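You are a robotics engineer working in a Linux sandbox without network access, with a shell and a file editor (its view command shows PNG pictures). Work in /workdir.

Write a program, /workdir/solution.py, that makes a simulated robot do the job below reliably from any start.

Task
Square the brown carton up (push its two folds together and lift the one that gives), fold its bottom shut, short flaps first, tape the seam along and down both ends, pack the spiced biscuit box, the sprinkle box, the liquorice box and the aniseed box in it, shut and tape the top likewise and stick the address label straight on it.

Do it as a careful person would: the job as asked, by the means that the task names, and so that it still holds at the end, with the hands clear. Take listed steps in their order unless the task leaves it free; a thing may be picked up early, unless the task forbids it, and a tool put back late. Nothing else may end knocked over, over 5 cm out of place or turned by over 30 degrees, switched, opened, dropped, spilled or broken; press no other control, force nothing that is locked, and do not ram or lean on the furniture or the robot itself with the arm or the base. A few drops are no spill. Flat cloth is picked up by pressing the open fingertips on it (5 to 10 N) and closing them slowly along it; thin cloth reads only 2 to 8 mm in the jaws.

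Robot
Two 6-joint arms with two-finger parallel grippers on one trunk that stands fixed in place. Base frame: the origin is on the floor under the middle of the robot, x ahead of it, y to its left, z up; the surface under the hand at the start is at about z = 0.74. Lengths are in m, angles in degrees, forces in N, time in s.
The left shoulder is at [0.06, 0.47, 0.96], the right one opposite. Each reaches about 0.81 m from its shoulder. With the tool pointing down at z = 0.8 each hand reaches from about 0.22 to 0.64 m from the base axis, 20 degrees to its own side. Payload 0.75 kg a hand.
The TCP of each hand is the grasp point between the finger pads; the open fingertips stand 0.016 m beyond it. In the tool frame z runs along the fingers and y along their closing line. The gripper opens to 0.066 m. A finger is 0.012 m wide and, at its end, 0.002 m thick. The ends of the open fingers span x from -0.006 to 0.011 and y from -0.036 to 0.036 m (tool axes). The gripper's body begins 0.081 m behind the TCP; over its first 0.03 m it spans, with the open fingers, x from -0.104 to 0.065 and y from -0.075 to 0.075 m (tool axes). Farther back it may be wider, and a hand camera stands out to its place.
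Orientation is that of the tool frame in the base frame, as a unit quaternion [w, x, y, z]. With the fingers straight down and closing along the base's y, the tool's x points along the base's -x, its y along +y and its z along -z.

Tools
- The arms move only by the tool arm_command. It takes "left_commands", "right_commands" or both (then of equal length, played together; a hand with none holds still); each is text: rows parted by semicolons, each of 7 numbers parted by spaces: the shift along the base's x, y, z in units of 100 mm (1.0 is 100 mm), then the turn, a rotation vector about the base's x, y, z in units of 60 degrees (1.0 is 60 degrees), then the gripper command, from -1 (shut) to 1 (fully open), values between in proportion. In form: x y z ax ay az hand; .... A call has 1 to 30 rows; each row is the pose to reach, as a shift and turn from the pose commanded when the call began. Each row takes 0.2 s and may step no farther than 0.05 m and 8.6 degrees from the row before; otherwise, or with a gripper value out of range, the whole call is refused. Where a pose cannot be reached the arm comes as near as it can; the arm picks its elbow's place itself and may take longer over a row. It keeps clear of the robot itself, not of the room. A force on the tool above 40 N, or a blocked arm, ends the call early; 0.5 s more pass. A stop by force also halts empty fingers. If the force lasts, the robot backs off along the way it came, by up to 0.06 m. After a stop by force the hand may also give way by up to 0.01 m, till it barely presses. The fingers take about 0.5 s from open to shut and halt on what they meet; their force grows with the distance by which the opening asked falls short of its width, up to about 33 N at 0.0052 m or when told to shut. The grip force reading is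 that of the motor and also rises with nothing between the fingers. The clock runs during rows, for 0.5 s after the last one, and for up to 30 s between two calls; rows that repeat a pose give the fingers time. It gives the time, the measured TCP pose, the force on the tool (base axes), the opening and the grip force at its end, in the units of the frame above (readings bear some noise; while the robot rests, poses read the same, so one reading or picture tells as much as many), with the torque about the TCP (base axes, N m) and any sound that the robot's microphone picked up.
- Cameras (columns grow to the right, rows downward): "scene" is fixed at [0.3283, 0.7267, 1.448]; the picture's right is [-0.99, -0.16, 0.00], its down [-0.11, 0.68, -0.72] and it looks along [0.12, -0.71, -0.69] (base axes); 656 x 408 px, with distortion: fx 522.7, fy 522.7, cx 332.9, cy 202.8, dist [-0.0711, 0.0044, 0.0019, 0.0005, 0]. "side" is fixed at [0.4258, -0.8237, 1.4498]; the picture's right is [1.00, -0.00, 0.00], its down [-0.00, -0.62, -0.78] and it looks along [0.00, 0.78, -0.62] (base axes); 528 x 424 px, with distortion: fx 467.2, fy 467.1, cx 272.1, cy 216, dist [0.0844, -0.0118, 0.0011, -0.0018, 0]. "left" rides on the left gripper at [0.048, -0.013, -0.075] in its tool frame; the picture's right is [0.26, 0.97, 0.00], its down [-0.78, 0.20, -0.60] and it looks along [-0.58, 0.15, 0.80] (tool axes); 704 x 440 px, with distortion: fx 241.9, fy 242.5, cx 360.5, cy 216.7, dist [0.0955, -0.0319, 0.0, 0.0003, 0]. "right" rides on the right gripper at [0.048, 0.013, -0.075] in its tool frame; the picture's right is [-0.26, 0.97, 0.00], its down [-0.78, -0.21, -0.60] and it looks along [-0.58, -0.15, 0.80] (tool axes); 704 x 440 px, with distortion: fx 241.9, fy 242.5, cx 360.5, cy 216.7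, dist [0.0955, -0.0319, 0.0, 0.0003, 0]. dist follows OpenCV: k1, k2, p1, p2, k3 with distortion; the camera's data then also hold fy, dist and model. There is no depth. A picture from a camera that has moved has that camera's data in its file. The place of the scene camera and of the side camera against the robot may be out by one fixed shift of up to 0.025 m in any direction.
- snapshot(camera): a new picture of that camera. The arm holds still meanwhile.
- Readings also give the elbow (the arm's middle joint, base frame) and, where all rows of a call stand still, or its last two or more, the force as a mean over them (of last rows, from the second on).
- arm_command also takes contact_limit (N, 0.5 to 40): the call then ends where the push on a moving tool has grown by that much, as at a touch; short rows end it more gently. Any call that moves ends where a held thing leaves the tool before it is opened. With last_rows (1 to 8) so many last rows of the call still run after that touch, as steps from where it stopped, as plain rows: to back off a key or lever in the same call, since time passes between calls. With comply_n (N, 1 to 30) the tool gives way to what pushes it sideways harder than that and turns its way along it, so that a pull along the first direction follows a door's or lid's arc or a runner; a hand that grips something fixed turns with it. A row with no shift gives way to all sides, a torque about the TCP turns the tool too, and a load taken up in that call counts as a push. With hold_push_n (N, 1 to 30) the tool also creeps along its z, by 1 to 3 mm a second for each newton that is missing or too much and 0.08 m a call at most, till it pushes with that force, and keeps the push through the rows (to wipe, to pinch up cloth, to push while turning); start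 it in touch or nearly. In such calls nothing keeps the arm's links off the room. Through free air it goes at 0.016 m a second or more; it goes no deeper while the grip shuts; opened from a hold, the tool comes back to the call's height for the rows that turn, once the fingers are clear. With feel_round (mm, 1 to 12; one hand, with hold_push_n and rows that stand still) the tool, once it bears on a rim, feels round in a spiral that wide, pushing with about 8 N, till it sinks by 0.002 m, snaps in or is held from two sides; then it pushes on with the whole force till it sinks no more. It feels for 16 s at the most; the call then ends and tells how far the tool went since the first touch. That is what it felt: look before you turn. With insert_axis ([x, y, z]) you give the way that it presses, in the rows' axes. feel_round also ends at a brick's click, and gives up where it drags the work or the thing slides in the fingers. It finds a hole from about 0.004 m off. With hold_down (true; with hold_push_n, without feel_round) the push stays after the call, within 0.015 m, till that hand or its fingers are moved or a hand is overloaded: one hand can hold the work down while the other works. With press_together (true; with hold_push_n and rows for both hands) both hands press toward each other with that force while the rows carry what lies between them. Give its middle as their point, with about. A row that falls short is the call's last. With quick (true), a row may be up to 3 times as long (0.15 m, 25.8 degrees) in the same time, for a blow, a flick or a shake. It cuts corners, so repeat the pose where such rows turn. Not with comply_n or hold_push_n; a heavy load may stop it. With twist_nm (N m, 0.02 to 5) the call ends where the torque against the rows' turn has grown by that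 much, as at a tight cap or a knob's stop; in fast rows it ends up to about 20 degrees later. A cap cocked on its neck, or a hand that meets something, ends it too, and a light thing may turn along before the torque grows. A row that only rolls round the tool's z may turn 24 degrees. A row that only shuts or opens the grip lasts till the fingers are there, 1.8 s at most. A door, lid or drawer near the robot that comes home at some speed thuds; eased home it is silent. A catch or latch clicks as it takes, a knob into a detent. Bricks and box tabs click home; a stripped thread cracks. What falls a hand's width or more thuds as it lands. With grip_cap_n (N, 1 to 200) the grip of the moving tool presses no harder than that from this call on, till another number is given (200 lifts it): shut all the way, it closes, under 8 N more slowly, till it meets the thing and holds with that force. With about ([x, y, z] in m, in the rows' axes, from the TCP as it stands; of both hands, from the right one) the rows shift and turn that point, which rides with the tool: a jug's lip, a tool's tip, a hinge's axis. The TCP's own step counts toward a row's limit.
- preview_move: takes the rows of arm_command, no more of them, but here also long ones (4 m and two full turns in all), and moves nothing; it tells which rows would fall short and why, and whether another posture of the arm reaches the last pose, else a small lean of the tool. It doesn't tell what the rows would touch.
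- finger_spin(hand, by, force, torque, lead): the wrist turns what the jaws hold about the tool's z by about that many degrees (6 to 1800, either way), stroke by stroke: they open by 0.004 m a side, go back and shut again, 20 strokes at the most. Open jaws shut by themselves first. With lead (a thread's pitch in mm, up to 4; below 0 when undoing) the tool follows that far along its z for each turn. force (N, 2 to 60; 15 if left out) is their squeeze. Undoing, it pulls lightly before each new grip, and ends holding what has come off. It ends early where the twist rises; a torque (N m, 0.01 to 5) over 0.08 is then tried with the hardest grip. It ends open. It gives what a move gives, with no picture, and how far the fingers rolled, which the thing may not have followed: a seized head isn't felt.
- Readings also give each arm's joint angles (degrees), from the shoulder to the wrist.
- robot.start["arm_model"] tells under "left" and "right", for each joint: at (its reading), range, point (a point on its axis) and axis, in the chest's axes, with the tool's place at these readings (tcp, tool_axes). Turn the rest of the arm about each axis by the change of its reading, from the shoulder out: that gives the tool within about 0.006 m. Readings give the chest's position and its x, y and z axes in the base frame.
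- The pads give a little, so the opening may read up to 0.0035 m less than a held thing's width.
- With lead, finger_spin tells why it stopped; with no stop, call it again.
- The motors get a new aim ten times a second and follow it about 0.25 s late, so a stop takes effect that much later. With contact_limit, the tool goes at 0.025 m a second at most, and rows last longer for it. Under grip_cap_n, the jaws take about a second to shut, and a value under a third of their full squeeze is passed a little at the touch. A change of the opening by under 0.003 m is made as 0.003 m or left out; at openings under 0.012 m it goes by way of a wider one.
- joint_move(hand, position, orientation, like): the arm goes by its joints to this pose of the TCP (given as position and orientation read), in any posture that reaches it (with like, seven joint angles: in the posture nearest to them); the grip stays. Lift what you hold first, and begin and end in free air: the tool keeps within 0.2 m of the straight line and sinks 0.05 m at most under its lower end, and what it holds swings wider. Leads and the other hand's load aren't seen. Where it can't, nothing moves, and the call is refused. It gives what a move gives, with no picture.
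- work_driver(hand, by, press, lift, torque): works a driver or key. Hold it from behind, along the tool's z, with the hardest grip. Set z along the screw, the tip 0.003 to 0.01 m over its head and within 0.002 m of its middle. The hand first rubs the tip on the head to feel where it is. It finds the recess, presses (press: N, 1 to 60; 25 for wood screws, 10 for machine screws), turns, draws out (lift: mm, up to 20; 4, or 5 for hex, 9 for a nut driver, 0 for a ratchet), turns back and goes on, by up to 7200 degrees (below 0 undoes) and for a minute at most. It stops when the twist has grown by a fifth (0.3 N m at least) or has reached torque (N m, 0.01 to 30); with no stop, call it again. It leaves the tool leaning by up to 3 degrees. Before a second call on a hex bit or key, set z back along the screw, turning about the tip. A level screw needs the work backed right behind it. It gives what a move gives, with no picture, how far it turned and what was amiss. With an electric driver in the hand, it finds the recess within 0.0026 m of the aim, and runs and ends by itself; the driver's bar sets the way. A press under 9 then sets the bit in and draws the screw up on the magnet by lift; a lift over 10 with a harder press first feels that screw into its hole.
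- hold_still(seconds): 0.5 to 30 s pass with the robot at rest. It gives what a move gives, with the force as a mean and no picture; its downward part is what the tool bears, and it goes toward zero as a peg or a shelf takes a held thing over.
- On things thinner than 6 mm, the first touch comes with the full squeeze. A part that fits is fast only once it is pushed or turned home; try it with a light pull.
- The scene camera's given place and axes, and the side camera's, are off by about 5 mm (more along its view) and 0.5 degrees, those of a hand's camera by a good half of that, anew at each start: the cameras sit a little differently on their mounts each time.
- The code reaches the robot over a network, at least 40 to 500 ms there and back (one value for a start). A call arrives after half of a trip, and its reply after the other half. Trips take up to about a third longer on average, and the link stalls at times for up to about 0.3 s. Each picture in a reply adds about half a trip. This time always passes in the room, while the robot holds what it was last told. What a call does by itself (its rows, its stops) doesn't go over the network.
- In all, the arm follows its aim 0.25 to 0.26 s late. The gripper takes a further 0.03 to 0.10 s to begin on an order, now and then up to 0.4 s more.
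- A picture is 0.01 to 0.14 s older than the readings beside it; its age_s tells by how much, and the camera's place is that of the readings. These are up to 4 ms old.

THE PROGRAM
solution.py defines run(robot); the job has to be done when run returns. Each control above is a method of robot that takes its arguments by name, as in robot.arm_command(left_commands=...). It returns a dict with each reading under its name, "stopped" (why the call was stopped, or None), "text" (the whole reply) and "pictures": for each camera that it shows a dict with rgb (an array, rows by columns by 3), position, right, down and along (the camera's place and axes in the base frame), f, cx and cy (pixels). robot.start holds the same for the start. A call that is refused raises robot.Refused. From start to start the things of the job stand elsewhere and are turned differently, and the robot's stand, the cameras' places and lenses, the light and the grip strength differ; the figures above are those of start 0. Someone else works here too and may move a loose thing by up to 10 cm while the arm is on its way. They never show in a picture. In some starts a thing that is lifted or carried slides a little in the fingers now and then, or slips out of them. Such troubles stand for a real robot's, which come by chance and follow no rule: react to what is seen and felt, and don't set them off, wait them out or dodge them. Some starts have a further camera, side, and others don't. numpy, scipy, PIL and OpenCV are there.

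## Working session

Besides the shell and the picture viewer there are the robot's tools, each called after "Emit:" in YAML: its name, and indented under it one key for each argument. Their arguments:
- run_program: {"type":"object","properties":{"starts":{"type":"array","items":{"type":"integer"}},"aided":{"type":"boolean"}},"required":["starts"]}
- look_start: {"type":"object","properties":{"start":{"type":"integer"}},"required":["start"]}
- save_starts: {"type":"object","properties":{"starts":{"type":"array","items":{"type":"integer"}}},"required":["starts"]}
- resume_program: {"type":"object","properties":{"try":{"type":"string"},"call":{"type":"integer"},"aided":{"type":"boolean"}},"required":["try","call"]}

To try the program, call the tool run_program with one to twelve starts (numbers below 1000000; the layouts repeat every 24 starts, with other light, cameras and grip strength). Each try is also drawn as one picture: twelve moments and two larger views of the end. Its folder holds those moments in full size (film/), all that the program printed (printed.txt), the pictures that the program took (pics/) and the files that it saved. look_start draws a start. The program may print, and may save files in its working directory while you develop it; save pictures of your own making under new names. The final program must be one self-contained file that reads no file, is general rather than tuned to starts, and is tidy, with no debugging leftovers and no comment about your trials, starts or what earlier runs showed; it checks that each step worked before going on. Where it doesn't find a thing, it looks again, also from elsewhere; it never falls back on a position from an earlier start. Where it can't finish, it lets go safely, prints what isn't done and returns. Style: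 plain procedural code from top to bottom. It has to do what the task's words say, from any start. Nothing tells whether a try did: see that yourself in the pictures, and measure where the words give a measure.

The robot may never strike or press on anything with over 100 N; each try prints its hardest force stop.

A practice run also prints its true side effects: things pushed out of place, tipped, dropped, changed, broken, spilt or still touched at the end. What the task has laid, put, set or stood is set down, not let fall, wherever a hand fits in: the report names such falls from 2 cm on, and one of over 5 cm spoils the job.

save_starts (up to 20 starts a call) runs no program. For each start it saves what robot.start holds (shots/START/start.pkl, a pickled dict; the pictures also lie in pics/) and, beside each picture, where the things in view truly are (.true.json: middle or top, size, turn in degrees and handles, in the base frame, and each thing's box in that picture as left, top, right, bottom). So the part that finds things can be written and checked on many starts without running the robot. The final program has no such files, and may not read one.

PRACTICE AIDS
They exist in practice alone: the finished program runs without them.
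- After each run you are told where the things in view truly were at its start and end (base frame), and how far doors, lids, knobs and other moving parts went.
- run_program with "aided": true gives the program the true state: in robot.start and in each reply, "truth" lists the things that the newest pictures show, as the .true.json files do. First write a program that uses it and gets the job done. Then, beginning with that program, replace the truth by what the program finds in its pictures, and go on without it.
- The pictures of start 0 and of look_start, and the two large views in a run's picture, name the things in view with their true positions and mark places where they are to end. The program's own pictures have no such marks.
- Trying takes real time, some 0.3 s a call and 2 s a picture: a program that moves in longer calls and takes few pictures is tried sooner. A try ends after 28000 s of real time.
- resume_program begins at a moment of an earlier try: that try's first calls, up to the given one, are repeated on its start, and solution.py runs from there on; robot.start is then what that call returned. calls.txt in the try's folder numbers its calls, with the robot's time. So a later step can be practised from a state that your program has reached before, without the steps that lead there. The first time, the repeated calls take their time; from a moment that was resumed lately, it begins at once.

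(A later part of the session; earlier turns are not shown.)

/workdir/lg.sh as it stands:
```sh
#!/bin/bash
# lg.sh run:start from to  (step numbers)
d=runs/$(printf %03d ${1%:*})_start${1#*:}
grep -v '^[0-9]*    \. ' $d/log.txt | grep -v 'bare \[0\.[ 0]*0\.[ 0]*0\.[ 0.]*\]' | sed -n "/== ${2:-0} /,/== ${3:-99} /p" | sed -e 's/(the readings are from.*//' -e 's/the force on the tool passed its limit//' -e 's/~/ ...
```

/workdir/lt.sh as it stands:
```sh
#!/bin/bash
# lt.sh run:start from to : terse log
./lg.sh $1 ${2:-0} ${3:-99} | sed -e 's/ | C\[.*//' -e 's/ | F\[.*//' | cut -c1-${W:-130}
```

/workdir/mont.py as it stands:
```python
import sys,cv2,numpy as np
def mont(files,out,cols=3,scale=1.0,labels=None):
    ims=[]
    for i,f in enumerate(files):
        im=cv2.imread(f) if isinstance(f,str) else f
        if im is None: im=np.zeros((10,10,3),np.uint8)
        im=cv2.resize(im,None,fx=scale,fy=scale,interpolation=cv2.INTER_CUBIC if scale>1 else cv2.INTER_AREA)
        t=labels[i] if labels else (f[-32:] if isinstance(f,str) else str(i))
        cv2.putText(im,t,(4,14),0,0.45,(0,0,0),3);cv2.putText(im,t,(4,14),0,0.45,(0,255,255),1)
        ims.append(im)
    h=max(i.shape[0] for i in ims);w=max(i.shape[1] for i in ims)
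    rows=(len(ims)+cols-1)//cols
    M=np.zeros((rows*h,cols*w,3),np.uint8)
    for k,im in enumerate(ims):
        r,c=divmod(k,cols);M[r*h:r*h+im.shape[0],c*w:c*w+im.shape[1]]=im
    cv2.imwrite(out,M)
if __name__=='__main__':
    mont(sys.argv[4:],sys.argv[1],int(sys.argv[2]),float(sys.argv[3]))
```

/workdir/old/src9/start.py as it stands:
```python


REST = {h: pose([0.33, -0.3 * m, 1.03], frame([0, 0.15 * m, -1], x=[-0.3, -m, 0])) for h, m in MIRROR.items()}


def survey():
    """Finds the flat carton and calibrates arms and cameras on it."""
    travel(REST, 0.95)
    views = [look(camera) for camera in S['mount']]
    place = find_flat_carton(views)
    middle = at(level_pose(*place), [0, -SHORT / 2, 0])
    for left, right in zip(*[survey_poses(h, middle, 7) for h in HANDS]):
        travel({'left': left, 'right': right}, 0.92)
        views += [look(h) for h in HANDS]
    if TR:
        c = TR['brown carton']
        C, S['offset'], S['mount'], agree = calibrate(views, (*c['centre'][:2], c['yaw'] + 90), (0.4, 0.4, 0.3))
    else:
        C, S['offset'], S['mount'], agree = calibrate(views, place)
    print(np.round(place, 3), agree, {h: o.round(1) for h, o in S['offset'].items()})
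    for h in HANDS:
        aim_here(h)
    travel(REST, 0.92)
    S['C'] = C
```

```bash
cd /workdir && cat src/find.py && W=200 ./lt.sh 124:25 0 | grep -n -i "gun" | head -20
```

```text
def blue_colour(view):
    red, yellow, _ = colours(view)
    return ramp(-red, 0.08, 0.2) * ramp(-yellow, 0.05, 0.18)


def red_colour(view):
    red, yellow, _ = colours(view)
    return ramp(red - yellow, 0.15, 0.35) * ramp(red, 0.1, 0.25)


def yellow_colour(view):
    red, yellow, _ = colours(view)
    return ramp(yellow - 1.6 * red, 0.2, 0.4) * ramp(red, -0.03, 0.03)


def orange_colour(view):
    red, yellow, _ = colours(view)
    return ramp(red, 0.15, 0.25) * ramp(yellow, 0.45, 0.65)


def grey_colour(view):
    red, yellow, _ = colours(view)
    return ramp(np.abs(red - 0.03), 0.17, 0.1) * ramp(np.abs(yellow - 0.03), 0.25, 0.17) * (1 - table_colour(view))


def whiteness(view):
    """How much whiter than the table each pixel is, as a logarithm."""
    least = np.log(cv2.GaussianBlur(view['rgb'].min(2).astype(np.float32), (0, 0), 0.7) + 4)
    return least - np.average(least, weights=table_colour(view) + 1e-3)


def seen_from_above(views, fields, levels):
    """The mean of the pictures' fields on some levels over the table."""
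    total = sum(from_above(v, f, z) for v, f in zip(views, fields) for z in levels)
    count = sum(from_above(v, 1, z) for v in views for z in levels)
    return total / (count + 0.1 * len(levels) * len(views))


def around(place, reach):
    return np.hypot(MAP_X - place[0], MAP_Y - place[1]) < reach


def cuboid(xs, ys, zs):
    corners = np.array(list(itertools.product(xs, ys, zs)), float)
    return corners[[[0, 1, 3, 2], [4, 5, 7, 6], [0, 1, 5, 4], [2, 3, 7, 6], [0, 2, 6, 4], [1, 3, 7, 5]]]


def disc(middle, radius):
    rim = np.array([rz(a)[:, 0] * radius * 1.007 + middle for a in np.radians(np.arange(0, 361, 15))])
    return np.array([[middle, *rim[k:k + 3]] for k in range(0, 24, 2)])


def rim_samples(faces):
    """Edge samples round each of some four-cornered faces."""
    along = (np.roll(faces, -1, 1) - faces)[:, :, None]
    P = faces[:, :, None] + along * np.linspace(0.08, 0.92, 10)[:, None]
    return np.stack([P, P + 0.02 * along, P + 0.02 * (faces.mean(1)[:, None, None] - P)], 3).reshape(-1, 3, 3)


def on_silhouette(view, samples):
    """Which edge samples bound the picture of the faces, with the pixels just inside and just outside them."""
    p, n = across_edges(view, samples)
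    covered = np.zeros(view['clear'].shape, np.uint8)
    for face in p.reshape(-1, 40, 2):
        face = face[np.isfinite(face[:, 0])]
        if len(face) > 2:
            cv2.fillPoly(covered, [np.round(face).astype(np.int32)], 1)
    uv = p[:, None] + n[:, None] * np.array([3, -3, -6])[:, None]
    chosen = np.flatnonzero((sample(view['clear'], uv) > 0.99).all(1) & (sample(covered, uv)[:, 1:] == 0).all(1))
    return chosen, uv[chosen, :2]


def agreement(views, fields, faces):
    """At how many samples of the faces' silhouettes the fields rise as they should, and at how many they gainsay them."""
    samples, counts = rim_samples(faces), np.zeros(2)
    for v, field in zip(views, fields):
        uv = on_silhouette(v, samples)[1]
        inside, outside = sample(field, uv).T if len(uv) else np.zeros((2, 1))
        counts += (inside - outside > 0.6).sum(), ((inside < -0.5) | (outside > 0.5)).sum()
    return counts


def fit_shape(views, fields, shape, guess, doubt, reaches=(24, 14, 8, 4, 3)):
    """Fits a shape's numbers so that its silhouette lies where the fields rise. Gives them and a quality from 0 to 1."""
    n, x = len(guess), np.zeros(len(guess) + 2 * len(views))
    slack = np.array([[0.8 if v['camera'] in HANDS else 2.5] for v in views])

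    def misses(x):
        P = rim_samples(shape(guess + x[:n] * doubt))[:, 0]
        return [edge_misses(v, P[k], f) + f[2] @ shift for v, (k, f), shift in zip(views, found, x[n:].reshape(-1, 2) * slack)]

    for reach in reaches:
        samples, found = rim_samples(shape(guess + x[:n] * doubt)), []
        for v, field in zip(views, fields):
            k = np.append(on_silhouette(v, samples)[0], 0)
            found.append((k, find_edges(v, field, samples[k], reach)))
        x = descend(misses, x, max(reach / 5, 0.7))
    agree, differ = agreement(views, fields, shape(guess + x[:n] * doubt))
    return guess + x[:n] * doubt, agree / (agree + differ + 10)


def find_box(views, name, last=None):
    """A box's pose and its size as it lies, on its back or on its side, with the quality of the fit. Its last pose narrows the search."""
    own = [BOX_COLOURS[name](v) for v in views]
    levels = TABLE + np.array([0.012, 0.028])
    score = seen_from_above(views, own, levels) - 0.4 * ramp(seen_from_above(views, map(table_colour, views), levels), 0, 0.35)
    places = [best_place(score, rectangle(*BOXES[name][:2], 0.016), 0.1, range(0, 180, 10),
                         (MAP_X > 0.22) & ((MAP_Y > -0.22) if last is None else around(last[:3, 3], 0.16)))[1:]]
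    if last is not None:
        places.append((*last[:2, 3], yaw_of(last)))
    fields, fits = [0.4 * c - table_colour(v) for v, c in zip(views, own)], []
    for place, (size, favour) in itertools.product(places, ((BOXES[name], 0.0), (BOXES[name][[0, 2, 1]], -0.08))):
        faces = cuboid(*(size[:, None] * [[-0.5, 0.5], [-0.5, 0.5], [0, 1]]))
        p, quality = fit_shape(views, fields, lambda p: at(level_pose(*p), faces), np.array(place), [0.015, 0.015, 12], (14, 8, 4, 3))
        fits.append((level_pose(*p), size, quality + favour))
    return max(fits, key=lambda fit: fit[2])


BOX_COLOURS = dict(zip(BOXES, (red_colour, yellow_colour, lambda view: grey_colour(view) - blue_colour(view), blue_colour)))
HUB, GUN_LEVEL = np.array([0.036, 0.01, 0.0]), 0.769


def gun_faces():
    """The blue parts of the tape gun: the hub's upper side and the handle."""
    handle = [cuboid(xs, (-0.027, -0.006), (-0.015, 0.015)) for xs in ((-0.152, -0.08), (-0.08, -0.024))]
    return np.vstack([disc(HUB + 0.0245 * UP, 0.0355), *handle])


def gun_in_hand(view):
    """The right hand's pose in the frame of the gun that it holds, with the quality of the fit."""
    def held(p):
        return ON_HANDLE @ inv(small_pose(p))

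    view = dict(view, T=inv(view['tool']) @ view['read'] @ small_pose(S['mount']['right']))
    fits = [fit_shape([view], [2 * blue_colour(view) - 1], lambda p: at(inv(held(p)), gun_faces()),
                      np.array([0, 0, 0, 0, droop, 0.0]), [5, 1, 5, 0.5, 8, 0.5], (40, 24, 12, 6, 4)) for droop in (0, -12, -24)]
    p, quality = max(fits, key=lambda fit: fit[1])
    return held(p), quality


def find_gun(views, last=None):
    """The lying gun's pose, with the quality of the fit. Its last pose narrows the search."""
    def seen(x, y):
        r, off = np.hypot(x - HUB[0], y - HUB[1]), np.maximum(np.abs(x + 0.089) - 0.064, np.abs(y + 0.016) - 0.012)
        return np.where((r < 0.037) | (off < 0), 1.0, -0.5 * ((r < 0.055) | (off < 0.015)))

    fields = [blue_colour(v) - table_colour(v) - orange_colour(v) * (v['camera'] == 'right') for v in views]
    score = seen_from_above(views, [blue_colour(v) for v in views], [GUN_LEVEL + 0.02])
    places = [best_place(score, seen, 0.18, range(-180, 180, 6), (MAP_Y < -0.1) if last is None else around(last[:3, 3], 0.16))[1:]]
    if last is not None:
        places.append((*last[:2, 3], yaw_of(last)))
    p, quality = max((fit_shape(views, fields, lambda p: at(level_pose(*p, GUN_LEVEL), gun_faces()), np.array(place), [0.015, 0.015, 8], (14, 8, 4, 3))
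                      for place in places), key=lambda fit: fit[1])
    return level_pose(*p, GUN_LEVEL), quality


def label_face():
    return cuboid(*(LABEL[:, None] * [-0.5, 0.5]), (0, 0))[-1:]


def fit_label(views, level, near, yaws):
    """The label on a level, within a few centimetres of a place."""
    score = seen_from_above(views, [np.clip(whiteness(v), -0.3, 1.2) for v in views], [level])
    _, *place = best_place(score + 0.3, rectangle(*LABEL, 0.019), 0.11, yaws, around(near, 0.06))
    paper = at(level_pose(*place, level), lattice((-0.04, 0.04), (-0.028, 0.028), (0, 0), 5))[None]
    fields = [np.clip(4 * (whiteness(v) - np.percentile(sample(whiteness(v), project(v, paper)), 75) + 0.25), -1, 1) for v in views]
    p, quality = fit_shape(views, fields, lambda p: at(level_pose(*p, level), label_face()), np.array(place), [0.012, 0.012, 8], (12, 6, 3))
    return level_pose(*p, level), quality


def find_label(views):
    """The label on its feeder, which is the one grey block on the right."""
    score = seen_from_above(views, [grey_colour(v) - table_colour(v) for v in views], [LABEL_LEVEL - 0.005])
    _, x, y, _ = best_place(score, rectangle(0.135, 0.118, 0.03), 0.14, range(-45, 45, 15), around([0.65, -0.36], 0.27))
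    return fit_label(views, LABEL_LEVEL, (x - 0.015, y), range(-66, 67, 6))


def carton_faces(shear, upper, lower):
    """The walls and flaps of the upright carton; flaps are given by their angles: near, far, left, right."""
    a = np.radians(shear)
    x, y = (SHORT / 2 + CARD * np.cos(a)) * rz(a)[:, 0], np.array([0, LONG / 2 + CARD * np.cos(a), 0])
    faces = []
    for k, (out, half) in enumerate(((-x, y), (x, y), (y, x), (-y, x))):
        inward = unit(np.cross(half, UP)) * -np.sign(np.cross(half, UP) @ out)
        faces.append([out + i * half + j * TOP * UP for i, j in ((-1, -1), (1, -1), (1, 1), (-1, 1))])
        for up, angle in ((UP, np.radians(upper[k])), (-UP, np.radians(lower[k]))):
            hinge, edge = out + up * (RIM + 0.002 * np.sin(angle)), half - unit(half) * 0.005
            free = (FLAP if k < 2 else FLAP - CARD) * (up * np.cos(angle) + inward * np.sin(angle))
            faces.append([hinge - edge, hinge + edge, hinge + edge + free, hinge - edge + free])
    return np.array(faces)


def lying_tube(x, y, yaw, angle):
    """The middle of the tube that lies on a long wall at x and y, with its short walls raised by an angle."""
    t = np.radians(angle)
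    return level_pose(x, y, yaw) @ pose([0, -SHORT / 2 * np.cos(t), SIDE * np.sin(t) + CARD * np.cos(t) ** 2])


def lying_faces(p):
    return at(lying_tube(*p[:4]) @ pose([0, 0, 0], ry(-np.pi / 2)), carton_faces(p[3] - 90, p[4:8], p[8:12]))


def standing_faces(p, level):
    return at(level_pose(*p[:3], level), carton_faces(p[3], p[4:8], p[8:12]))


def fit_carton(views, shape, guess, doubt, all_round):
    """Fits a carton's shape from where it is expected, from where its footprint fits and, if asked, from all round."""
    fields, corners = [card_colour(v) + orange_colour(v) - table_colour(v) for v in views], shape(guess).reshape(-1, 3)

    def score(p):
        return agreement(views, fields, shape(p)) @ [1, -1]

    def best_fit(guesses):
        return max((fit_shape(views, fields, shape, g, doubt) for g in guesses), key=lambda fit: fit[1])

    own = at(inv(level_pose(*guess[:3])), corners)
    levels = TABLE + own[:, 2].max() * np.array([0.2, 0.5, 0.8])
    _, *place = best_place(seen_from_above(views, fields, levels), rectangle(*np.ptp(own[:, :2], axis=0), 0.04), 0.3,
                           guess[2] + np.arange(-56, 57, 7), around(corners.mean(0), 0.2))
    middle = (own.max(0) + own.min(0)) / 2
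    fits = [best_fit([guess, np.array([*at(level_pose(*place), -middle)[:2], place[2], *guess[3:]])])]
    if all_round:
        steps = itertools.product(*[np.arange(-4, 5) * 0.025] * 2, (-15, 0, 15), (-20, 0, 20))
        fits.append(best_fit(sorted((guess + np.pad(step, (0, 8)) for step in steps), key=score)[-3:]))
    bent = p = max(fits, key=lambda fit: fit[1])[0]
    for k, changes in ((3, np.arange(-28, 29, 4)), *[(k, np.arange(-25, 96, 6) - p[k]) for k in range(4, 8)]):
        tried = [bent + np.eye(12)[k] * change for change in (0, *changes)]
        scores = [score(t) for t in tried]
        bent = tried[np.argmax(scores)] if max(scores) > scores[0] + 8 else bent
    if (bent != p).any():
        fits.append(best_fit([bent]))
    return max(fits, key=lambda fit: fit[1])
44:205 search tape gun 0.62
45:210 search tape gun 0.62
46:215 search tape gun 0.59
47:220 search tape gun 0.58
48:220 Trouble: the tape gun is not to be seen
50:236 search tape gun 0.86
51:241 gun 0.49 3
52:241 Trouble: the tape gun is not where it was
54:257 search tape gun 0.56
55:262 search tape gun 0.51
56:267 search tape gun 0.62
57:272 search tape gun 0.73
58:277 gun 0.57 5
59:277 Trouble: the tape gun is not where it was
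61:293 search tape gun 0.71
62:298 gun 0.57 4
63:298 Trouble: the tape gun is not where it was
65:314 search tape gun 0.56
66:319 search tape gun 0.56
67:324 search tape gun 0.58
```

```bash
cd /workdir && cat src/tape.py
```

```text
ROLLER, ROLLER_RADIUS = np.array([0.143, -0.049, 0.0]), 0.012
ON_HANDLE = pose([-0.04, -0.016, -0.006], frame([0.616, 0, -0.788], x=[1, 0, 0]))
DROOPED, HANDLE = pose(ON_HANDLE[:3, 3], frame([0.77, 0, -0.64], x=[1, 0, 0])), 0.022
FROM_ABOVE = pose([-0.055, -0.016, -0.002], frame(-UP, x=[-1, 0, 0]))
GUN_ALOFT = level_pose(0.48, -0.42, 0, 1.04) @ ON_HANDLE
PAST_END, LEG, STEEP, LOW = END + ROLLER_RADIUS, 0.075, 100, 25


def gun_at(E, across, along, height, angle):
    """The right hand, with the gun's roller at this place over the top of the carton E and its handle raised by an angle."""
    a = np.radians(angle)
    M = frame([-1, 0, 0], x=[0, -np.cos(a), -np.sin(a)])
    return E @ pose([across, along, TOP + height] - M @ ROLLER, M) @ S['held']


def roller(E, T):
    return at(inv(E) @ T @ inv(S['held']), ROLLER) - TOP * UP


def roll(E, along, height, angle, step=0.006):
    """Shifts the roller's aim and steers it on to the seam. Gives where it has got to and the torque on the hand."""
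    aim = roller(E, S['aim']['right']) + [-0.6 * roller(E, tool('right'))[0], along, height]
    go({'right': gun_at(E, *aim, angle)}, step=step, turn=4, rest=1)
    st(aim)
    return (*roller(E, tool('right'))[1:], np.array(S['read']['right_ft_torque']) @ E[:3, 0])


def bear_on(E, way, angle, torque):
    """Moves the roller's aim in steps until the torque on the hand has passed a value."""
    for _ in range(10):
        along, height, now = roll(E, *way, angle)
        if now / torque > 1:
            return along, height
    raise RuntimeError('the tape gun does not bear on the carton')


def on_both_flaps(E, height):
    M = leaning('left', 40)
    return E @ pose([0, 0.05, TOP + height] - M @ [0.008, 0, 0.016], M)


def on_top(E, height):
    """The left hand's shut fingertips on the far half of the carton's top, out of the gun's way."""
    M = rz(np.radians(-65)) @ leaning('left', 50)
    return E @ pose([0.06, 0.02, TOP + height] - M @ [0.008, 0, 0.016], M)


def hold_flaps(E):
    settle({'left': on_both_flaps(E, 0.07)})
    go({'left': on_both_flaps(E, 0.025)}, step=0.012, rest=1)
    go({'left_grip': 0.04, 'rows': 2})
    press_down('left', on_both_flaps(E, -0.01), 15)


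def start_tape(E):
    """Presses the tape on the right end and rolls upward till it is heard to come off the roll. Gives the torque in free air."""
    start = np.array([-PAST_END - 0.012, -LEG - 0.004])
    for push in (0.7, 0.85, 1.0):
        go({'right': gun_at(E, 0, *start, STEEP)}, step=0.012, rest=1)
        for _ in range(2):
            free = roll(E, *(start - roller(E, tool('right'))[1:]), STEEP)[2]
        roll(E, 0.02, 0, STEEP)
        bear_on(E, (0.004, 0), STEEP, free - push)
        roll(E, 0, 0.05, STEEP)
        if 'rip' in str(S['read'].get('heard')):
            break
    return free


def lay_tape(E):
    """Rolls the tape up the right end, along the seam and down the left end, and cuts it."""
    free = start_tape(E)
    y, z, torque = roll(E, 0, -0.006 - roller(E, tool('right'))[2], STEEP)
    for _ in range(8):
        if torque < free - 0.2 or z < 0.012:
            y, z, torque = roll(E, -0.001, 0.007, STEEP)
    roll(E, 0.008, 0, STEEP)
    roll(E, 0, -0.008, STEEP)
    y, top = bear_on(E, (0.002, -0.004), STEEP, free + 0.33)
    y, z, _ = roll(E, -0.04 - y, 0, STEEP)
    aside = shifted(on_top(E, 0.05), E[:3, :3] @ [0.03, 0.03, 0])
    go({'left': tool('left')}, {'left': on_both_flaps(E, 0.05)}, step=0.015)
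    travel({'left': aside}, aside[2, 3], {'left': [on_top(E, 0)]}, left_grip=SHUT)
    y, z, _ = roll(E, 0.02 - y, 0, STEEP)
    y, z, _ = roll(E, 0.08 - y, 0, STEEP)
    roll(E, 0, 0.004, 60)
    roll(E, 0, 0.004, LOW)
    y, top = bear_on(E, (0.002, -0.004), LOW, free - 0.35)
    go({'left': on_top(E, 0.02)}, {'left': on_top(E, 0), 'step': 0.008}, rest=1)
    press_down('left', on_top(E, -0.01), 20)
    y, z, _ = roll(E, END - 0.015 - y, 0, LOW)
    top = before = z
    for _ in range(14):
        if z > top - 0.014:
            before, (y, z, _) = z, roll(E, 0.004, min(z - before, 0), LOW)
    roll(E, -0.01, 0, LOW)
    y, z = bear_on(E, (-0.005, 0), LOW, free + 0.65)
    y, z, _ = roll(E, 0, (-LEG - z) / 2, LOW)
    roll(E, 0, -LEG - z, LOW)
    roll(E, 0.004, 0.022, LOW + 5)
    for angle in (38, 45, 52):
        roll(E, 0, 0.001, angle)
    roll(E, 0.04, 0.005, angle)
    go({'right': within_reach('right', gun_at(E, 0, PAST_END + 0.05, 0.05, angle))}, step=0.02)
    go({'left': tool('left')}, {'left': aside}, step=0.015)


def gun_points():
    """Points on the outside of the gun's roll and head."""
    rim = [HUB + 0.056 * rz(a)[:, 0] + z * UP for a in np.linspace(0, 2 * np.pi, 24) for z in (-0.029, 0, 0.029)]
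    return np.vstack([rim, lattice((0.09, 0.155), (-0.06, -0.02), (-0.029, 0.029))])


def feeder():
    return shifted(S['label'], (TABLE - LABEL_LEVEL) * UP) @ pose([0.012, 0, 0]), (0.15, 0.12, LABEL_LEVEL - TABLE)


def before_grip(H, G):
    """The poses before a grip on the gun's handle: the hand comes down well behind the roll."""
    return [shifted(H, -0.012 * G[:3, 0] + rise * UP) for rise in (0.045, 0)]


def on_handle(G):
    """The right hand on the handle of the lying gun, turned a little if that suits the arm, and its ease there in degrees or millimetres."""
    def ease(H):
        low = before_grip(H, G)[::-1]
        return min(max([leeway('right', q, low) for q in postures('right', H)], default=-1), 1000 * deck_room('right', low[0]) - 2)

    holds = [pose(at(G, ON_HANDLE[:3, 3]), rz(np.radians(turn)) @ (G @ ON_HANDLE)[:3, :3]) for turn in (0, 4, -4, 8, -8, 12, -12)]
    eases = [ease(H) for H in holds]
    return holds[np.minimum(eases, 5).argmax()], max(eases)


def handy_place(G):
    """The nearest free place for the gun at which the arm can take it with ease."""
    for x, y in sorted(itertools.product(np.arange(-8, 13) / 100, np.arange(-6, 3) / 100), key=lambda p: np.hypot(p[0], 2 * p[1])):
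        place = shifted(G, [x, y, 0])
        points = at(place, gun_points())
        if (all(distance_to(o, points).min() > 0.012 for o in (feeder(), carton_solid(*S['maybe'][0])))
                and on_table([at(place, HUB)]) and on_handle(place)[1] > 4):
            return place
    raise RuntimeError('there is no place from which to take the tape gun')


def look_for_gun():
    """Finds the gun. If someone has moved it, it belongs where it lies now."""
    G = search('tape gun', lambda views: find_gun(views, S['tape gun']), S['tape gun'][:3, 3])[0]
    if np.linalg.norm((G - S['tape gun'])[:3, 3]) > 0.035:
        S['gun home'] = G
    S['tape gun'] = G


def grasp_gun(H):
    """Hovers over a pose on the gun's handle, looks again from there and grips it. Gives the pose of the grip."""
    hover, low = before_grip(H, S['tape gun'])
    travel({'right': hover}, 0.87, {'right': [low, H]}, right_grip=OPEN)
    G, quality = find_gun(look_round(), S['tape gun'])
    dprint('gun %.2f %.0f' % (quality, 1000 * apart(G, S['tape gun'])))
    if quality < 0.6 or apart(G, S['tape gun']) > 0.03:
        raise RuntimeError('the tape gun is not where it was')
    H, S['tape gun'] = G @ inv(S['tape gun']) @ H, G
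    hover, low = before_grip(H, G)
    go({'right': hover, 'right_grip': 0.05, 'rows': 2}, {'right': low}, step=0.015)
    grasp('right', H, HANDLE)
    return H


def slide_gun(goal):
    """Grips the lying gun from above and slides it over the table."""
    grasp_gun(S['tape gun'] @ FROM_ABOVE)
    go({'right': shifted(goal @ FROM_ABOVE, 0.002 * UP)}, step=0.01, turn=4, rest=1)
    S['tape gun'] = goal
    release('right', 0.06, 0.05)


def take_gun():
    """Takes the gun by its handle and lifts it. Where the arm would be cramped, it slides the gun away first."""
    look_for_gun()
    if on_handle(S['tape gun'])[1] < 1.5:
        slide_gun(handy_place(S['tape gun']))
    H = S['gun grip'] = grasp_gun(on_handle(S['tape gun'])[0])
    S['carried']['right'] = {'width': HANDLE, 'points': at(inv(DROOPED), gun_points()), 'put back': return_gun}
    go({'right': shifted(H, 0.045 * UP)}, step=0.01, rest=2)
    travel({'right': GUN_ALOFT}, 0.87)
    check_grip('right', HANDLE)


def return_gun():
    H = S['gun grip']
    if apart(S['aim']['right'], H) > 0.1:
        travel({'right': GUN_ALOFT}, max(headroom() + 0.14, 1.1))
    travel({'right': shifted(H, 0.045 * UP)}, 0.87, {'right': [H]})
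    go({'right': H}, step=0.007, rest=2)
    check_grip('right', HANDLE)
    go({'right_grip': 0.05, 'rows': 3}, {'right': shifted(H, 0.045 * UP)}, step=0.012)
    S['tape gun'] = H @ inv(ON_HANDLE)
    del S['carried']['right']
    travel({'right': GUN_ALOFT}, 0.87)


def put_gun_home():
    look_for_gun()
    dprint('gun off %.0f' % (1000 * apart(S['tape gun'], S['gun home'])))
    if apart(S['tape gun'], S['gun home']) < 0.03:
        return True
    slide_gun(S['gun home'])
    return False


def tape_cover(E):
    """Looks at both ends of the carton. Gives the share of the seam under tape and how far the tape runs down each end."""
    middle = at(E, [0, 0, TOP - 0.02])
    travel({h: sighting(h, at(E, [0.17 if h == 'left' else -0.1, -0.3 * m, TOP + 0.17]), middle, 20) for h, m in MIRROR.items()}, headroom())
    views, along, down = [look(h) for h in HANDS], np.linspace(-0.11, 0.11, 23), np.arange(0.005, 0.046, 0.005)

    def taped(view, line):
        yellow = sample(colours(view)[1], project(view, at(E, np.array(line)[:, None] + np.outer([-0.012, 0.012, -0.055, 0.055], [1, 0, 0]))))
        return yellow[:, :2].min(1) - np.median(yellow[:, 2:]) > 0.15

    seam = np.max([taped(v, [(0, y, TOP) for y in along]) for v in views], 0).mean()
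    return seam, [0.005 * taped(v, [(0, -MIRROR[v['camera']] * END, TOP - z) for z in down]).sum() for v in views]


def tape_seam(where):
    E = watch()[0]
    if S.get('taped') == where:
        seam, legs = tape_cover(E)
        dprint('cover %.2f %s' % (seam, mm(legs)))
        if seam > 0.9 and min(legs) > 0.022:
            return True
    if not bring_to(where, 0.02):
        return False
    take_gun()
    travel({'left': on_both_flaps(E, 0.07), 'right': gun_at(E, 0, -PAST_END - 0.03, 0.02, 95)}, 1.04, left_grip=OPEN)
    held, quality = gun_in_hand(look('right'))
    dprint('held %.2f' % quality)
    S['held'] = held if quality > 0.6 else DROOPED
    check_carton()
    check_grip('right', HANDLE)
    hold_flaps(E)
    expect(E, 0, FOLDED, STRAIGHT if E[2, 3] == TALL else FOLDED)
    S['taped'] = where
    lay_tape(E)
    travel({'left': shifted(REST['left'], [0.1, 0.05, 0])}, headroom())
    check_grip('right', HANDLE)
    return_gun()
    return False
```

```bash
cd /workdir && cat lv.py && cat src/start.py && ls runs/124_start25/pics | sed -n 1,400p | tr '\n' ' ' | cut -c1-3000
```

```text
PARTS='kin cam mot see sq stand flap turn tape pack label find watch start'.split()
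import sys,glob,json,pickle,os
exec(''.join(open('/workdir/src/%s.py'%p).read() for p in PARTS))
from dev import gam,draw
from mont import mont
np.set_printoptions(precision=3,suppress=True,linewidth=200)
def dprint(*a): print(*a)
def rundir(run,start=None): return [x for x in sorted(glob.glob('/workdir/runs/%03d_*'%run)) if start is None or x.endswith('start%d'%start)][0]
def views(run,start=None,lo=0,hi=1e9):
    d=rundir(run,start);A=pickle.load(open(d+'/views.pkl','rb'))
    fs=sorted(glob.glob(d+'/pics/*.png'),key=lambda f:int(os.path.basename(f).split('_')[0]))[-len(A):]
    V=[]
    for v,f in zip(A,fs):
        assert f.endswith(v['camera']+'.png')
        if lo<=v['n']<=hi:
            for k in ('colours','clear'): v.pop(k,0)
            v['rgb']=np.ascontiguousarray(cv2.imread(f)[:,:,::-1]);V.append(v)
    return V
def state(run,start,k):
    S.update(pickle.load(open(rundir(run,start)+'/mark_%s.pkl'%k,'rb'))['S'])
def save(ims,cols=3,sc=1,names=None): mont([gam(np.ascontiguousarray(i[:,:,::-1]),0.75) for i in ims],'v/a.png',cols,sc,names or ['']*len(ims))
def gl(TR):
    g=TR['blue tape gun'];c=np.array(g['centre']);d=c-np.array(g['handles'][0])
    return level_pose(c[0],c[1],np.degrees(np.arctan2(d[1],d[0])-np.arctan2(0.0175,0.0935)),0.769)
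def dif(A,B,m=360):
    D=inv(B)@A;return '%3.0f %3.0f %5.1f'%(*(D[:2,3]*1000),(np.degrees(np.arctan2(D[1,0],D[0,0]))+m/2)%m-m/2)
def dots(v,P,col=(255,0,255),im=None,r=1):
    im=v['rgb'].copy() if im is None else im
    for p in project(v,np.reshape(P,(-1,3))):
        if np.isfinite(p).all(): cv2.circle(im,(int(round(p[0])),int(round(p[1]))),r,col,-1)
    return im
def over(v,faces,col=(255,0,255),im=None):
    colours(v);sm=rim_samples(faces);k,_=on_silhouette(v,sm)
    return dots(v,sm[k,0],col,im)
def mm(v): return ' '.join('%.0f' % x for x in np.array(v) * 1000)


def survey():
    """Calibrates arms and cameras on the flat carton and finds the other things."""
    travel(REST, 0.95)
    views = look_round()
    place = find_flat_carton(views)
    if place is None:
        travel(dict(overlook(np.array([0.45, y, TABLE])) for y in (0.1, -0.1)), 0.95)
        views += look_round()
        place = find_flat_carton(views)
    if place is None:
        raise RuntimeError('the flat carton is not to be seen')
    middle = at(level_pose(*place), [0, -SHORT / 2, 0])
    for left, right in zip(*[survey_poses(h, middle, 7) for h in HANDS]):
        travel({'left': left, 'right': right}, 0.92)
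        views += [look(h) for h in HANDS]
    C, S['offset'], S['mount'], agree = calibrate(views, place)
    dprint('agree %s' % agree)
    for h in HANDS:
        aim_here(h)
    S['maybe'] = []
    expect(C, 2, STRAIGHT, STRAIGHT)
    travel(dict(overlook(np.array([0.5, y, TABLE])) for y in (0.3, -0.38)), 0.95)
    check_carton()
    views += look_round()
    for v in views:
        v['T'] = camera_pose(v, S['offset'].get(v['camera']), S['mount'][v['camera']])
    take_stock(views)
    return True


def take_stock(views):
    """Notes where the table and the things are, and shifts the stations clear of its edge, the gun and the feeder."""
    green = (np.max([from_above(v, table_colour(v), TABLE) for v in views], 0) > 0.5).astype(np.uint8)
    _, parts = cv2.connectedComponents(cv2.morphologyEx(green, cv2.MORPH_OPEN, np.ones((5, 5), np.uint8)))
    top = parts == np.bincount(parts[parts > 0]).argmax()
    S['table'] = cv2.convexHull(np.column_stack([MAP_X[top], MAP_Y[top]]).astype(np.float32))
    S['boxes'], S['packed'], S['held'] = {}, [], DROOPED
    for name in BOXES:
        *found, quality = find_box(views, name)
        S['boxes'][name] = found if quality > 0.7 else search(name, lambda views: find_box(views, name), [0.45, 0.25])
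    for what, find, near in (('tape gun', find_gun, [0.42, -0.42]), ('label', find_label, [0.64, -0.35])):
        found, quality = find(views)
        S[what] = found if quality > 0.68 else search(what, find, near)[0]
    S['gun home'] = S['tape gun']
    edge = min([x for x in MAP_X[0] if on_table([(x, -0.15), (x, 0.05)])] + [0.32])
    choose_stations(edge)


def on_table(points):
    return all(cv2.pointPolygonTest(S['table'], (float(p[0]), float(p[1])), False) > 0 for p in points)


def choose_stations(edge):
    """Shifts the places where the carton is worked on clear of the table's edge, the gun and the label feeder."""
    S['shift'] = np.array([max(edge - 0.25, 0), np.clip(at(S['tape gun'], HUB)[1] + 0.34, 0, 0.07), 0])
    S['stations'] = {name: np.add(place, S['shift']) for name, place in STATIONS.items()}
    for y in np.arange(S['shift'][1], 0.1, 0.01):
        S['stations']['tape top'] = np.add(STATIONS['tape top'], [S['shift'][0] + 0.12 * y, y, 150 * y])
        if y == S['shift'][1]:
            S['stations']['tape bottom'] = S['stations']['tape top']
        gun = gun_at(station('tape top', SQUAT), 0, -PAST_END - 0.02, -LEG, STEEP) @ inv(S['held'])
        if distance_to(feeder(), at(gun, gun_points())).min() > 0.012:
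            break
000_left.json 000_left.png 000_right.json 000_right.png 000_scene.json 000_scene.png 000_side.json 000_side.png 002_scene.json 002_scene.png 003_right.json 003_right.png 004_left.json 004_left.png 005_side.json 005_side.png 009_left.json 009_left.png 010_right.json 010_right.png 013_left.json 013_left.png 014_right.json 014_right.png 017_left.json 017_left.png 018_right.json 018_right.png 020_left.json 020_left.png 021_right.json 021_right.png 024_left.json 024_left.png 025_right.json 025_right.png 030_left.json 030_left.png 031_right.json 031_right.png 034_left.json 034_left.png 035_right.json 035_right.png 038_left.json 038_left.png 039_right.json 039_right.png 040_scene.json 040_scene.png 041_side.json 041_side.png 042_left.json 042_left.png 043_right.json 043_right.png 044_scene.json 044_scene.png 045_side.json 045_side.png 048_left.json 048_left.png 049_right.json 049_right.png 050_scene.json 050_scene.png 051_side.json 051_side.png 065_left.json 065_left.png 067_right.json 067_right.png 068_scene.json 068_scene.png 069_side.json 069_side.png 084_left.json 084_left.png 085_right.json 085_right.png 086_scene.json 086_scene.png 087_side.json 087_side.png 089_left.json 089_left.png 090_right.json 090_right.png 091_scene.json 091_scene.png 092_side.json 092_side.png 102_left.json 102_left.png 103_right.json 103_right.png 105_scene.json 105_scene.png 106_side.json 106_side.png 111_left.json 111_left.png 112_right.json 112_right.png 113_scene.json 113_scene.png 114_side.json 114_side.png 154_left.json 154_left.png 155_right.json 155_right.png 156_scene.json 156_scene.png 157_side.json 157_side.png 159_left.json 159_left.png 160_right.json 160_right.png 161_scene.json 161_scene.png 162_side.json 162_side.png 168_left.json 168_left.png 169_right.json 169_right.png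 170_scene.json 170_scene.png 171_side.json 171_side.png 173_left.json 173_left.png 174_right.json 174_right.png 175_scene.json 175_scene.png 176_side.json 176_side.png 188_left.json 188_left.png 189_right.json 189_right.png 190_scene.json 190_scene.png 191_side.json 191_side.png 193_left.json 193_left.png 194_right.json 194_right.png 195_scene.json 195_scene.png 196_side.json 196_side.png 213_left.json 213_left.png 214_right.json 214_right.png 215_scene.json 215_scene.png 216_side.json 216_side.png 218_left.json 218_left.png 219_right.json 219_right.png 220_scene.json 220_scene.png 221_side.json 221_side.png 226_left.json 226_left.png 227_right.json 227_right.png 228_scene.json 228_scene.png 229_side.json 229_side.png 231_left.json 231_left.png 232_right.json 232_right.png 233_scene.json 233_scene.png 234_side.json 234_side.png 236_left.json 236_left.png 237_right.json 237_right.png 238_scene.json 238_scene.png 239_side.json 239_side.png 241_left.json 241_left.png 242_right.json 242_right.png 243_scene.json 243_scene.png 244_side.json 244_side.png 246_left.json 246_left.png 247_right.json 247_right.png 248_scene.json 248_scene.png 249_side.json 249_side.png 257_left.json 257_left.png 258_r
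```

```bash
cd /workdir && cat src/watch.py && cat src/see.py
```

```text
TALL, SQUAT = TABLE + RIM + FLAP, TABLE + TOP
STRAIGHT, FOLDED = [0, 0, 0, 0], [90, 90, 90, 90]
STATIONS = {'flat': (0.37, 0.05, 0), 'open': (0.35, -0.095, 0), 'fold': (0.35, -0.1, 16), 'tape top': (0.385, -0.1, 48),
            'label': (0.38, -0.06, 20), 'turn': (0.38, -0.02, 0), 'pack': (0.37, 0.03, 0), 'pack aside': (0.355, 0.08, 8)}


def station(name, level=TABLE):
    return level_pose(*S['stations'][name], level)


def carton_shape(level):
    """The carton's faces as a function of its numbers: lying if the level is the table's, else upright."""
    return lying_faces if level == TABLE else lambda p: standing_faces(p, level)


def expect(place, angle, upper, lower):
    """Notes a state that the carton may be in at the next look."""
    S['maybe'].insert(0, (place[2, 3], np.array([*place[:2, 3], yaw_of(place), angle, *upper, *lower], float)))


def headroom():
    return max(0.9, *[carton_shape(level)(p)[..., 2].max() + 0.04 for level, p in S['maybe']])


def watch():
    """Looks at the carton from both sides. Gives its place, the angle of its walls and those of its upper flaps."""
    if S.get('watched') != S['read']['time']:
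        S['views'] = []
        for ahead, rise in ((0.08, 0.1), (0.0, 0.2)):
            middle = carton_shape(S['maybe'][0][0])(S['maybe'][0][1]).mean((0, 1))
            travel({h: sighting(h, [middle[0] + ahead, middle[1] - 0.34 * m, max(headroom(), 0.96) + rise], middle, 20)
                    for h, m in MIRROR.items()}, headroom(), **{h + '_grip': OPEN for h in HANDS if h not in S['carried']})
            S['views'] += look_round()
            quality, state = carton_state(S['views'])
            if quality > 0.75:
                break
        if quality < 0.6:
            raise RuntimeError('the carton cannot be made out')
        S['maybe'], S['watched'] = [state], S['read']['time']
    level, p = S['maybe'][0]
    return level_pose(*p[:3], level), p[3], p[4:8]


def carton_state(views):
    """The best fit of the states that the carton may be in, after its quality."""
    best = (0.0, None)
    for all_round in (False, True):
        for level, guess in S['maybe']:
            doubt = [0.02, 0.02, 10, 8, *[12] * 4, *[{TABLE: 12, TALL: 3, SQUAT: 0.1}[level]] * 4]
            p, quality = fit_carton(views, carton_shape(level), guess, doubt, all_round)
            if quality > best[0] + 0.02:
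                best = quality, (level, p)
        if best[0] > 0.75:
            break
    return best


def check_place(what, faces):
    """Makes sure that no camera sees the bare table where a thing's faces are thought to be, unless a new look has confirmed them."""
    weights = np.array([np.outer([u, 1 - u], [v, 1 - v]).ravel()[[0, 1, 3, 2]] for u, v, _ in lattice((0, 1), (0, 1), (0, 0), 7)[::7]])
    points = (weights @ faces).reshape(-1, 1, 3) + 0.013 * np.vstack([np.eye(3), -np.eye(3)])
    bare = [(sample(table_colour(v) * v['clear'], project(v, points)) > 0.5).all(1).mean() for v in look_round()]
    dprint('bare %s' % np.round(bare, 3))
    doubted = S.pop('doubted', 0)
    if max(bare) > 0.04 and np.abs(faces - doubted).max() > 0.008:
        S['doubted'] = faces
        raise RuntimeError('the %s is not where it was' % what)


def check_carton():
    level, p = S['maybe'][-1]
    check_place('carton', carton_shape(level)(p)[::3])


def overlook(spot):
    """The pose from which the nearer hand looks down on a spot."""
    h = 'left' if spot[1] > 0 else 'right'
    out = (spot[:3] - SHOULDER[h]) * [1, 1, 0]
    place = SHOULDER[h] + unit(out) * np.clip(np.linalg.norm(out) - 0.1, 0.3, 0.45)
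    return h, sighting(h, [*place[:2], max(1.05, headroom() + 0.08)], spot, 20)


def search(what, find, near):
    """Looks for a thing from over where it was last seen, then from other places as well."""
    views, side = [], 1 if near[1] > 0 else -1
    for x, y in (near[:2], (0.55, 0.2 * side), (0.35, 0.4 * side), (0.5, -0.2 * side)):
        h, T = overlook(np.array([x, y, TABLE]))
        travel({h: T}, headroom(), **{h + '_grip': OPEN})
        views = [v for v in views if v['camera'] in HANDS] + look_round()
        *found, quality = find(views)
        dprint('search %s %.2f' % (what, quality))
        if quality > 0.68:
            return found
    raise RuntimeError('the %s is not to be seen' % what)


def withdraw():
    """Lets go of what isn't carried and backs out along the fingers, puts back what is carried and takes the hands to rest."""
    for h in HANDS:
        if 'width' in S['carried'].get(h, ()) and not holds(h, S['carried'][h]['width']):
            del S['carried'][h]
        untwist(h)
        if h not in S['carried']:
            go({h: tool(h), h + '_grip': min(opening(h) + 0.015, OPEN), 'rows': 3}, may_stop=True, grip_cap_n=200)
            go({h: within_reach(h, backed(S['aim'][h], 0.04))}, step=0.015, may_stop=True)
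    travel({h: REST[h] for h in HANDS if h not in S['carried']}, headroom())
    for put_back in [thing['put back'] for thing in S['carried'].values() if 'put back' in thing]:
        put_back()
    travel(REST, headroom())
    return True


LONG, SHORT, DEEP, CARD = 0.24, 0.17, 0.101, 0.0035
FINGER = np.array([(x, y, z) for z, xs, ys in ((0.018, (-0.008, 0.011), (-0.002, 0.005)),
                                                (-0.035, (-0.011, 0.028), (-0.002, 0.026)),
                                                (-0.062, (-0.014, 0.034), (-0.002, 0.036)))
                   for x in xs for y in ys])
LENS = {h: pose([0.048, 0.013 * m, -0.075], frame([-0.577, -0.1535 * m, 0.802], x=[-0.257 * m, 0.966, 0]))
        for h, m in MIRROR.items()}


def clear_of_fingers(view):
    """1 where a picture isn't covered by the fingers of its own hand."""
    mask = np.ones(view['rgb'].shape[:2], np.uint8)
    if view['camera'] in HANDS:
        for side in (1, -1):
            c = at(inv(LENS[view['camera']]), (FINGER + [0, view['opening'] / 2, 0]) * [1, side, 1])
            uv = c[:, :2] / np.maximum(c[:, 2:], 0.004) * 1.04 * view['K'][0, 0] + view['K'][:2, 2]
            cv2.fillConvexPoly(mask, cv2.convexHull(uv.astype(np.int32)), 0)
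    return cv2.erode(mask, np.ones((11, 11), np.uint8))


def colours(view):
    """Redness, yellowness and brightness of each pixel."""
    if 'colours' not in view:
        f = cv2.GaussianBlur(view['rgb'].astype(np.float32), (0, 0), 0.8) + 4
        view['colours'] = np.log(f[..., 0] / f[..., 1]), np.log(f[..., 1] / f[..., 2]), f.max(2)
        view['clear'] = clear_of_fingers(view).astype(np.float32)
    return view['colours']


def ramp(v, a, b):
    return np.clip((v - a) / (b - a), 0, 1)


def card_colour(view):
    red, yellow, bright = colours(view)
    return (ramp(red, 0.0, 0.1) * ramp(red, 0.55, 0.45) * ramp(yellow, 0.1, 0.18) * ramp(yellow, 0.68, 0.55)
            * ramp(bright, 30, 50))


def table_colour(view):
    red, yellow, bright = colours(view)
    return ramp(yellow / 2 - red, 0.05, 0.12) * ramp(red, 0.05, 0) * ramp(yellow, -0.1, -0.03) * ramp(bright, 18, 30)


def warmth(view):
    f = view['rgb'].astype(np.float32)
    return cv2.GaussianBlur(2 * f[..., 0] - f[..., 1] - f[..., 2], (0, 0), 0.6) / 100


def edge_samples(a, b, inward, spacing=0.006):
    """Points along an edge, each with a second point along it and a third inside its face."""
    a, b = np.array(a, float), np.array(b, float)
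    P = a + (b - a) * np.linspace(0.07, 0.93, max(3, int(np.linalg.norm(b - a) / spacing)))[:, None]
    return np.stack([P, P + 0.002 * unit(b - a), P + 0.002 * unit(inward)], 1)


def across_edges(view, samples):
    """The pixels of edge samples and the directions from them into their faces."""
    p, along, inside = np.moveaxis(project(view, samples), 1, 0)
    n = (along - p)[:, ::-1] * [-1, 1]
    return p, n * (np.sign(((inside - p) * n).sum(1)) / (np.linalg.norm(n, axis=1) + 1e-9))[:, None]


def find_edges(view, field, samples, reach, least=0.04):
    """Searches across each edge sample for the steepest rise of a field toward its inside."""
    p, n = across_edges(view, samples)
    s = np.arange(-reach - 3, reach + 3.01, 0.5)
    uv = p[:, None] + n[:, None] * s[:, None]
    seen = cv2.erode((sample(view['clear'], uv) > 0.99).astype(np.uint8), np.ones((1, 11), np.uint8), borderValue=0)
    rise = gaussian_filter1d(sample(field, uv), 1.5 if reach < 10 else 3, axis=1, order=1) * seen
    k = np.clip((rise * (1 - 0.4 * np.abs(s) / reach)).argmax(1), 1, len(s) - 2)
    i = np.arange(len(k))
    a, b, c = rise[i, k - 1], rise[i, k], rise[i, k + 1]
    good = np.flatnonzero((b > least) & (a > 0) & (c > 0))
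    at_s = s[k] + np.clip(0.25 * (a - c) / np.minimum(a - 2 * b + c, -1e-6), -0.25, 0.25)
    return good, (p + n * at_s[:, None])[good], n[good]


def edge_misses(view, P, found, T=None):
    good, uv, n = found
    return np.nan_to_num(((project(view, P[good], T) - uv) * n).sum(1), nan=50.0)


def descend(misses, x, scale):
    """Robust steps toward the least misses, for unknowns that are scaled by how doubtful they are."""
    for _ in range(3):
        r = np.concatenate(misses(x))
        J = np.array([np.concatenate(misses(x + d)) - r for d in np.eye(len(x)) * 0.01]).T / 0.01
        w = 1 / (1 + (r / scale) ** 2) / (4 * scale) ** 2
        x = x - np.linalg.solve(J.T @ (J * w[:, None]) + np.eye(len(x)), J.T @ (w * r) + x)
    return x


def level_pose(x, y, yaw, z=TABLE):
    return pose([x, y, z], rz(np.radians(yaw)))


def flat_outline():
    """The upper outline of the flat carton, about the middle of its lower long wall."""
    low, high, a, d, c = 2 * CARD, 0.0132, LONG / 2, LONG / 2 - SHORT, -LONG / 2 - SHORT
    edges = [edge_samples([-0.05, a + 0.0005, low], [0.05, a + 0.0005, low], [0, -1, 0]),
             edge_samples([-0.05, c - 0.0005, high], [0.05, c - 0.0005, high], [0, 1, 0])]
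    for s in (1, -1):
        edges += [edge_samples([s * 0.134, a - 0.003, low], [s * 0.134, d + 0.003, high], [-s, 0, 0]),
                  edge_samples([s * 0.1372, d - 0.003, high], [s * 0.1372, c + 0.003, high], [-s, 0, 0]),
                  edge_samples([s * 0.055, a - 0.003, low], [s * 0.133, a - 0.003, low], [0, -1, 0]),
                  edge_samples([s * 0.055, c + 0.003, high], [s * 0.137, c + 0.003, high], [0, 1, 0])]
    return np.concatenate(edges)


def calibrate(views, place, doubt=(60, 60, 20)):
    """Fits joint offsets, camera mounts and the flat carton's place to pictures of its outline."""
    cameras = sorted({v['camera'] for v in views})
    outline = flat_outline()
    spread = list(doubt) + [1.2, 0.8, 0.8, 2.5, 2.5, 5, 7, 7, 0.7] * 2
    for camera in cameras:
        spread += [3.5, 3.5, 5, 0.3, 0.3, 0.3] if camera in HANDS else [15, 15, 15, 0.6, 0.6, 0.6]
    spread = np.array(spread)

    def unpack(x):
        x = x * spread
        C = level_pose(place[0] + x[0] / 1000, place[1] + x[1] / 1000, place[2] + x[2])
        return C, dict(zip(HANDS, x[3:21].reshape(2, 9))), dict(zip(cameras, x[21:].reshape(-1, 6)))

    def misses(x):
        C, offset, mount = unpack(x)
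        P = at(C, outline[:, 0])
        return [edge_misses(v, P, f, camera_pose(v, offset.get(v['camera']), mount[v['camera']]))
                for v, f in zip(views, found)]

    x = np.zeros(len(spread))
    for reach in (50, 35, 20, 10, 5, 3):
        C, offset, mount = unpack(x)
        found = []
        for v in views:
            v['T'] = camera_pose(v, offset.get(v['camera']), mount[v['camera']])
            coarse = card_colour(v) * (1 - table_colour(v))
            found.append(find_edges(v, coarse if reach > 8 else warmth(v), at(C, outline), reach))
        x = descend(misses, x, max(reach / 5, 0.5))
    agree = [int((np.abs(r) < 1).sum()) for r in misses(x)]
    return (*unpack(x), agree)


CELL = 0.004
MAP_X, MAP_Y = np.meshgrid(np.arange(0.1, 0.9, CELL), np.arange(-0.76, 0.72, CELL))


def from_above(view, field, z):
    """A field of a picture laid out on a level over the table; 0 where it isn't seen."""
    colours(view)
    return sample(field * view['clear'], project(view, np.stack([MAP_X, MAP_Y, np.full(MAP_X.shape, z)], -1)))


def best_place(score, shape, reach, yaws, allowed=1):
    """Where a shape (a function of x and y) fits a map best: (fit, x, y, yaw)."""
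    n = int(reach / CELL)
    X, Y = np.meshgrid(np.arange(-n, n + 1) * CELL, np.arange(-n, n + 1) * CELL)
    best = (-9.0,)
    for yaw in yaws:
        c, s = np.cos(np.radians(yaw)), np.sin(np.radians(yaw))
        kernel = shape(c * X + s * Y, c * Y - s * X).astype(np.float32)
        fit = cv2.filter2D(score, -1, kernel / np.abs(kernel).sum(), borderType=cv2.BORDER_CONSTANT) * allowed
        k = fit.argmax()
        best = max(best, (fit.flat[k], MAP_X.flat[k], MAP_Y.flat[k], yaw))
    return best


def rectangle(length, width, rim):
    def shape(x, y):
        outside = np.maximum(np.abs(x) - length / 2, np.abs(y) - width / 2)
        return (outside < 0) - 1.0 * ((outside >= 0) & (outside < rim))
    return shape


def find_flat_carton(views):
    score = sum(from_above(v, card_colour(v) - table_colour(v), TABLE + 0.01) for v in views)
    fit, x, y, yaw = best_place(np.clip(score, -1, 1), rectangle(0.272, LONG + SHORT, 0.04), 0.31, range(-45, 46, 3))
    return (*at(level_pose(x, y, yaw), [0, SHORT / 2, 0])[:2], yaw) if fit > 0.4 else None


DOWN = frame(-UP, x=[-1, 0, 0])
REST = {h: pose([0.33, -0.3 * m, 1.03], frame([0, 0.15 * m, -1], x=[-0.3, -m, 0])) for h, m in MIRROR.items()}


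def clear_of_shoulder(h, place):
    """The place's x, or as much more as keeps a hand there off the arm's own base."""
    return max(place[0], SHOULDER[h][0] + np.sqrt(max(0.29 ** 2 - (place[1] - SHOULDER[h][1]) ** 2, 0)))


def survey_poses(h, target, count):
    """Poses on a hand's own side whose camera sees the target, as unlike in their joints as may be."""
    found = []
    for x in (0.28, 0.38, 0.47):
        for out in (0.17, 0.26):
            for z in (0.93, 1.04):
                place = np.array([x, target[1] - MIRROR[h] * out, z])
                place[0] = clear_of_shoulder(h, place)
                for roll in range(0, 360, 30):
                    for dip in (0, 20):
                        sight = frame(target - place - [0, 0, 0.05], x=rz(np.radians(roll))[:, 0]) @ rx(np.radians(-dip))
                        T = pose(place, sight @ LENS[h][:3, :3].T)
                        q = posture(h, T)
                        if q is not None and 15 < q[4] < 112 and abs(q[3]) < 80 and abs(q[5]) < 120 and T[2, 2] < -0.35:
                            found.append((q, T))
    Q = np.array([q for q, _ in found]) * [1.5, 1, 1, 1, 1, 0.6]
    chosen = [int(np.abs(Q - Q.mean(0)).sum(1).argmin())]
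    while len(chosen) < count:
        chosen.append(int(np.linalg.norm(Q[:, None] - Q[chosen], axis=2).min(1).argmax()))
    return [found[k][1] for k in sorted(chosen, key=lambda k: -Q[k, 5])]


def sighting(h, place, target, dip=15):
    """The handiest pose from which a hand's camera at a place sees the target clear of its fingers."""
    best, usual = (1e9, None), posture(h, REST[h])
    place = [clear_of_shoulder(h, place), *place[1:]]
    for roll in range(0, 360, 15):
        sight = frame(np.subtract(target, place), x=rz(np.radians(roll))[:, 0]) @ rx(np.radians(-dip))
        T = pose(place, sight) @ inv(LENS[h])
        q = posture(h, T)
        if q is not None and 12 < q[4] < 115:
            best = min(best, (np.abs(q - usual).sum() + 200 * T[2, 2], roll, T))
    return within_reach(h, pose(place, DOWN)) if best[-1] is None else best[-1]
```

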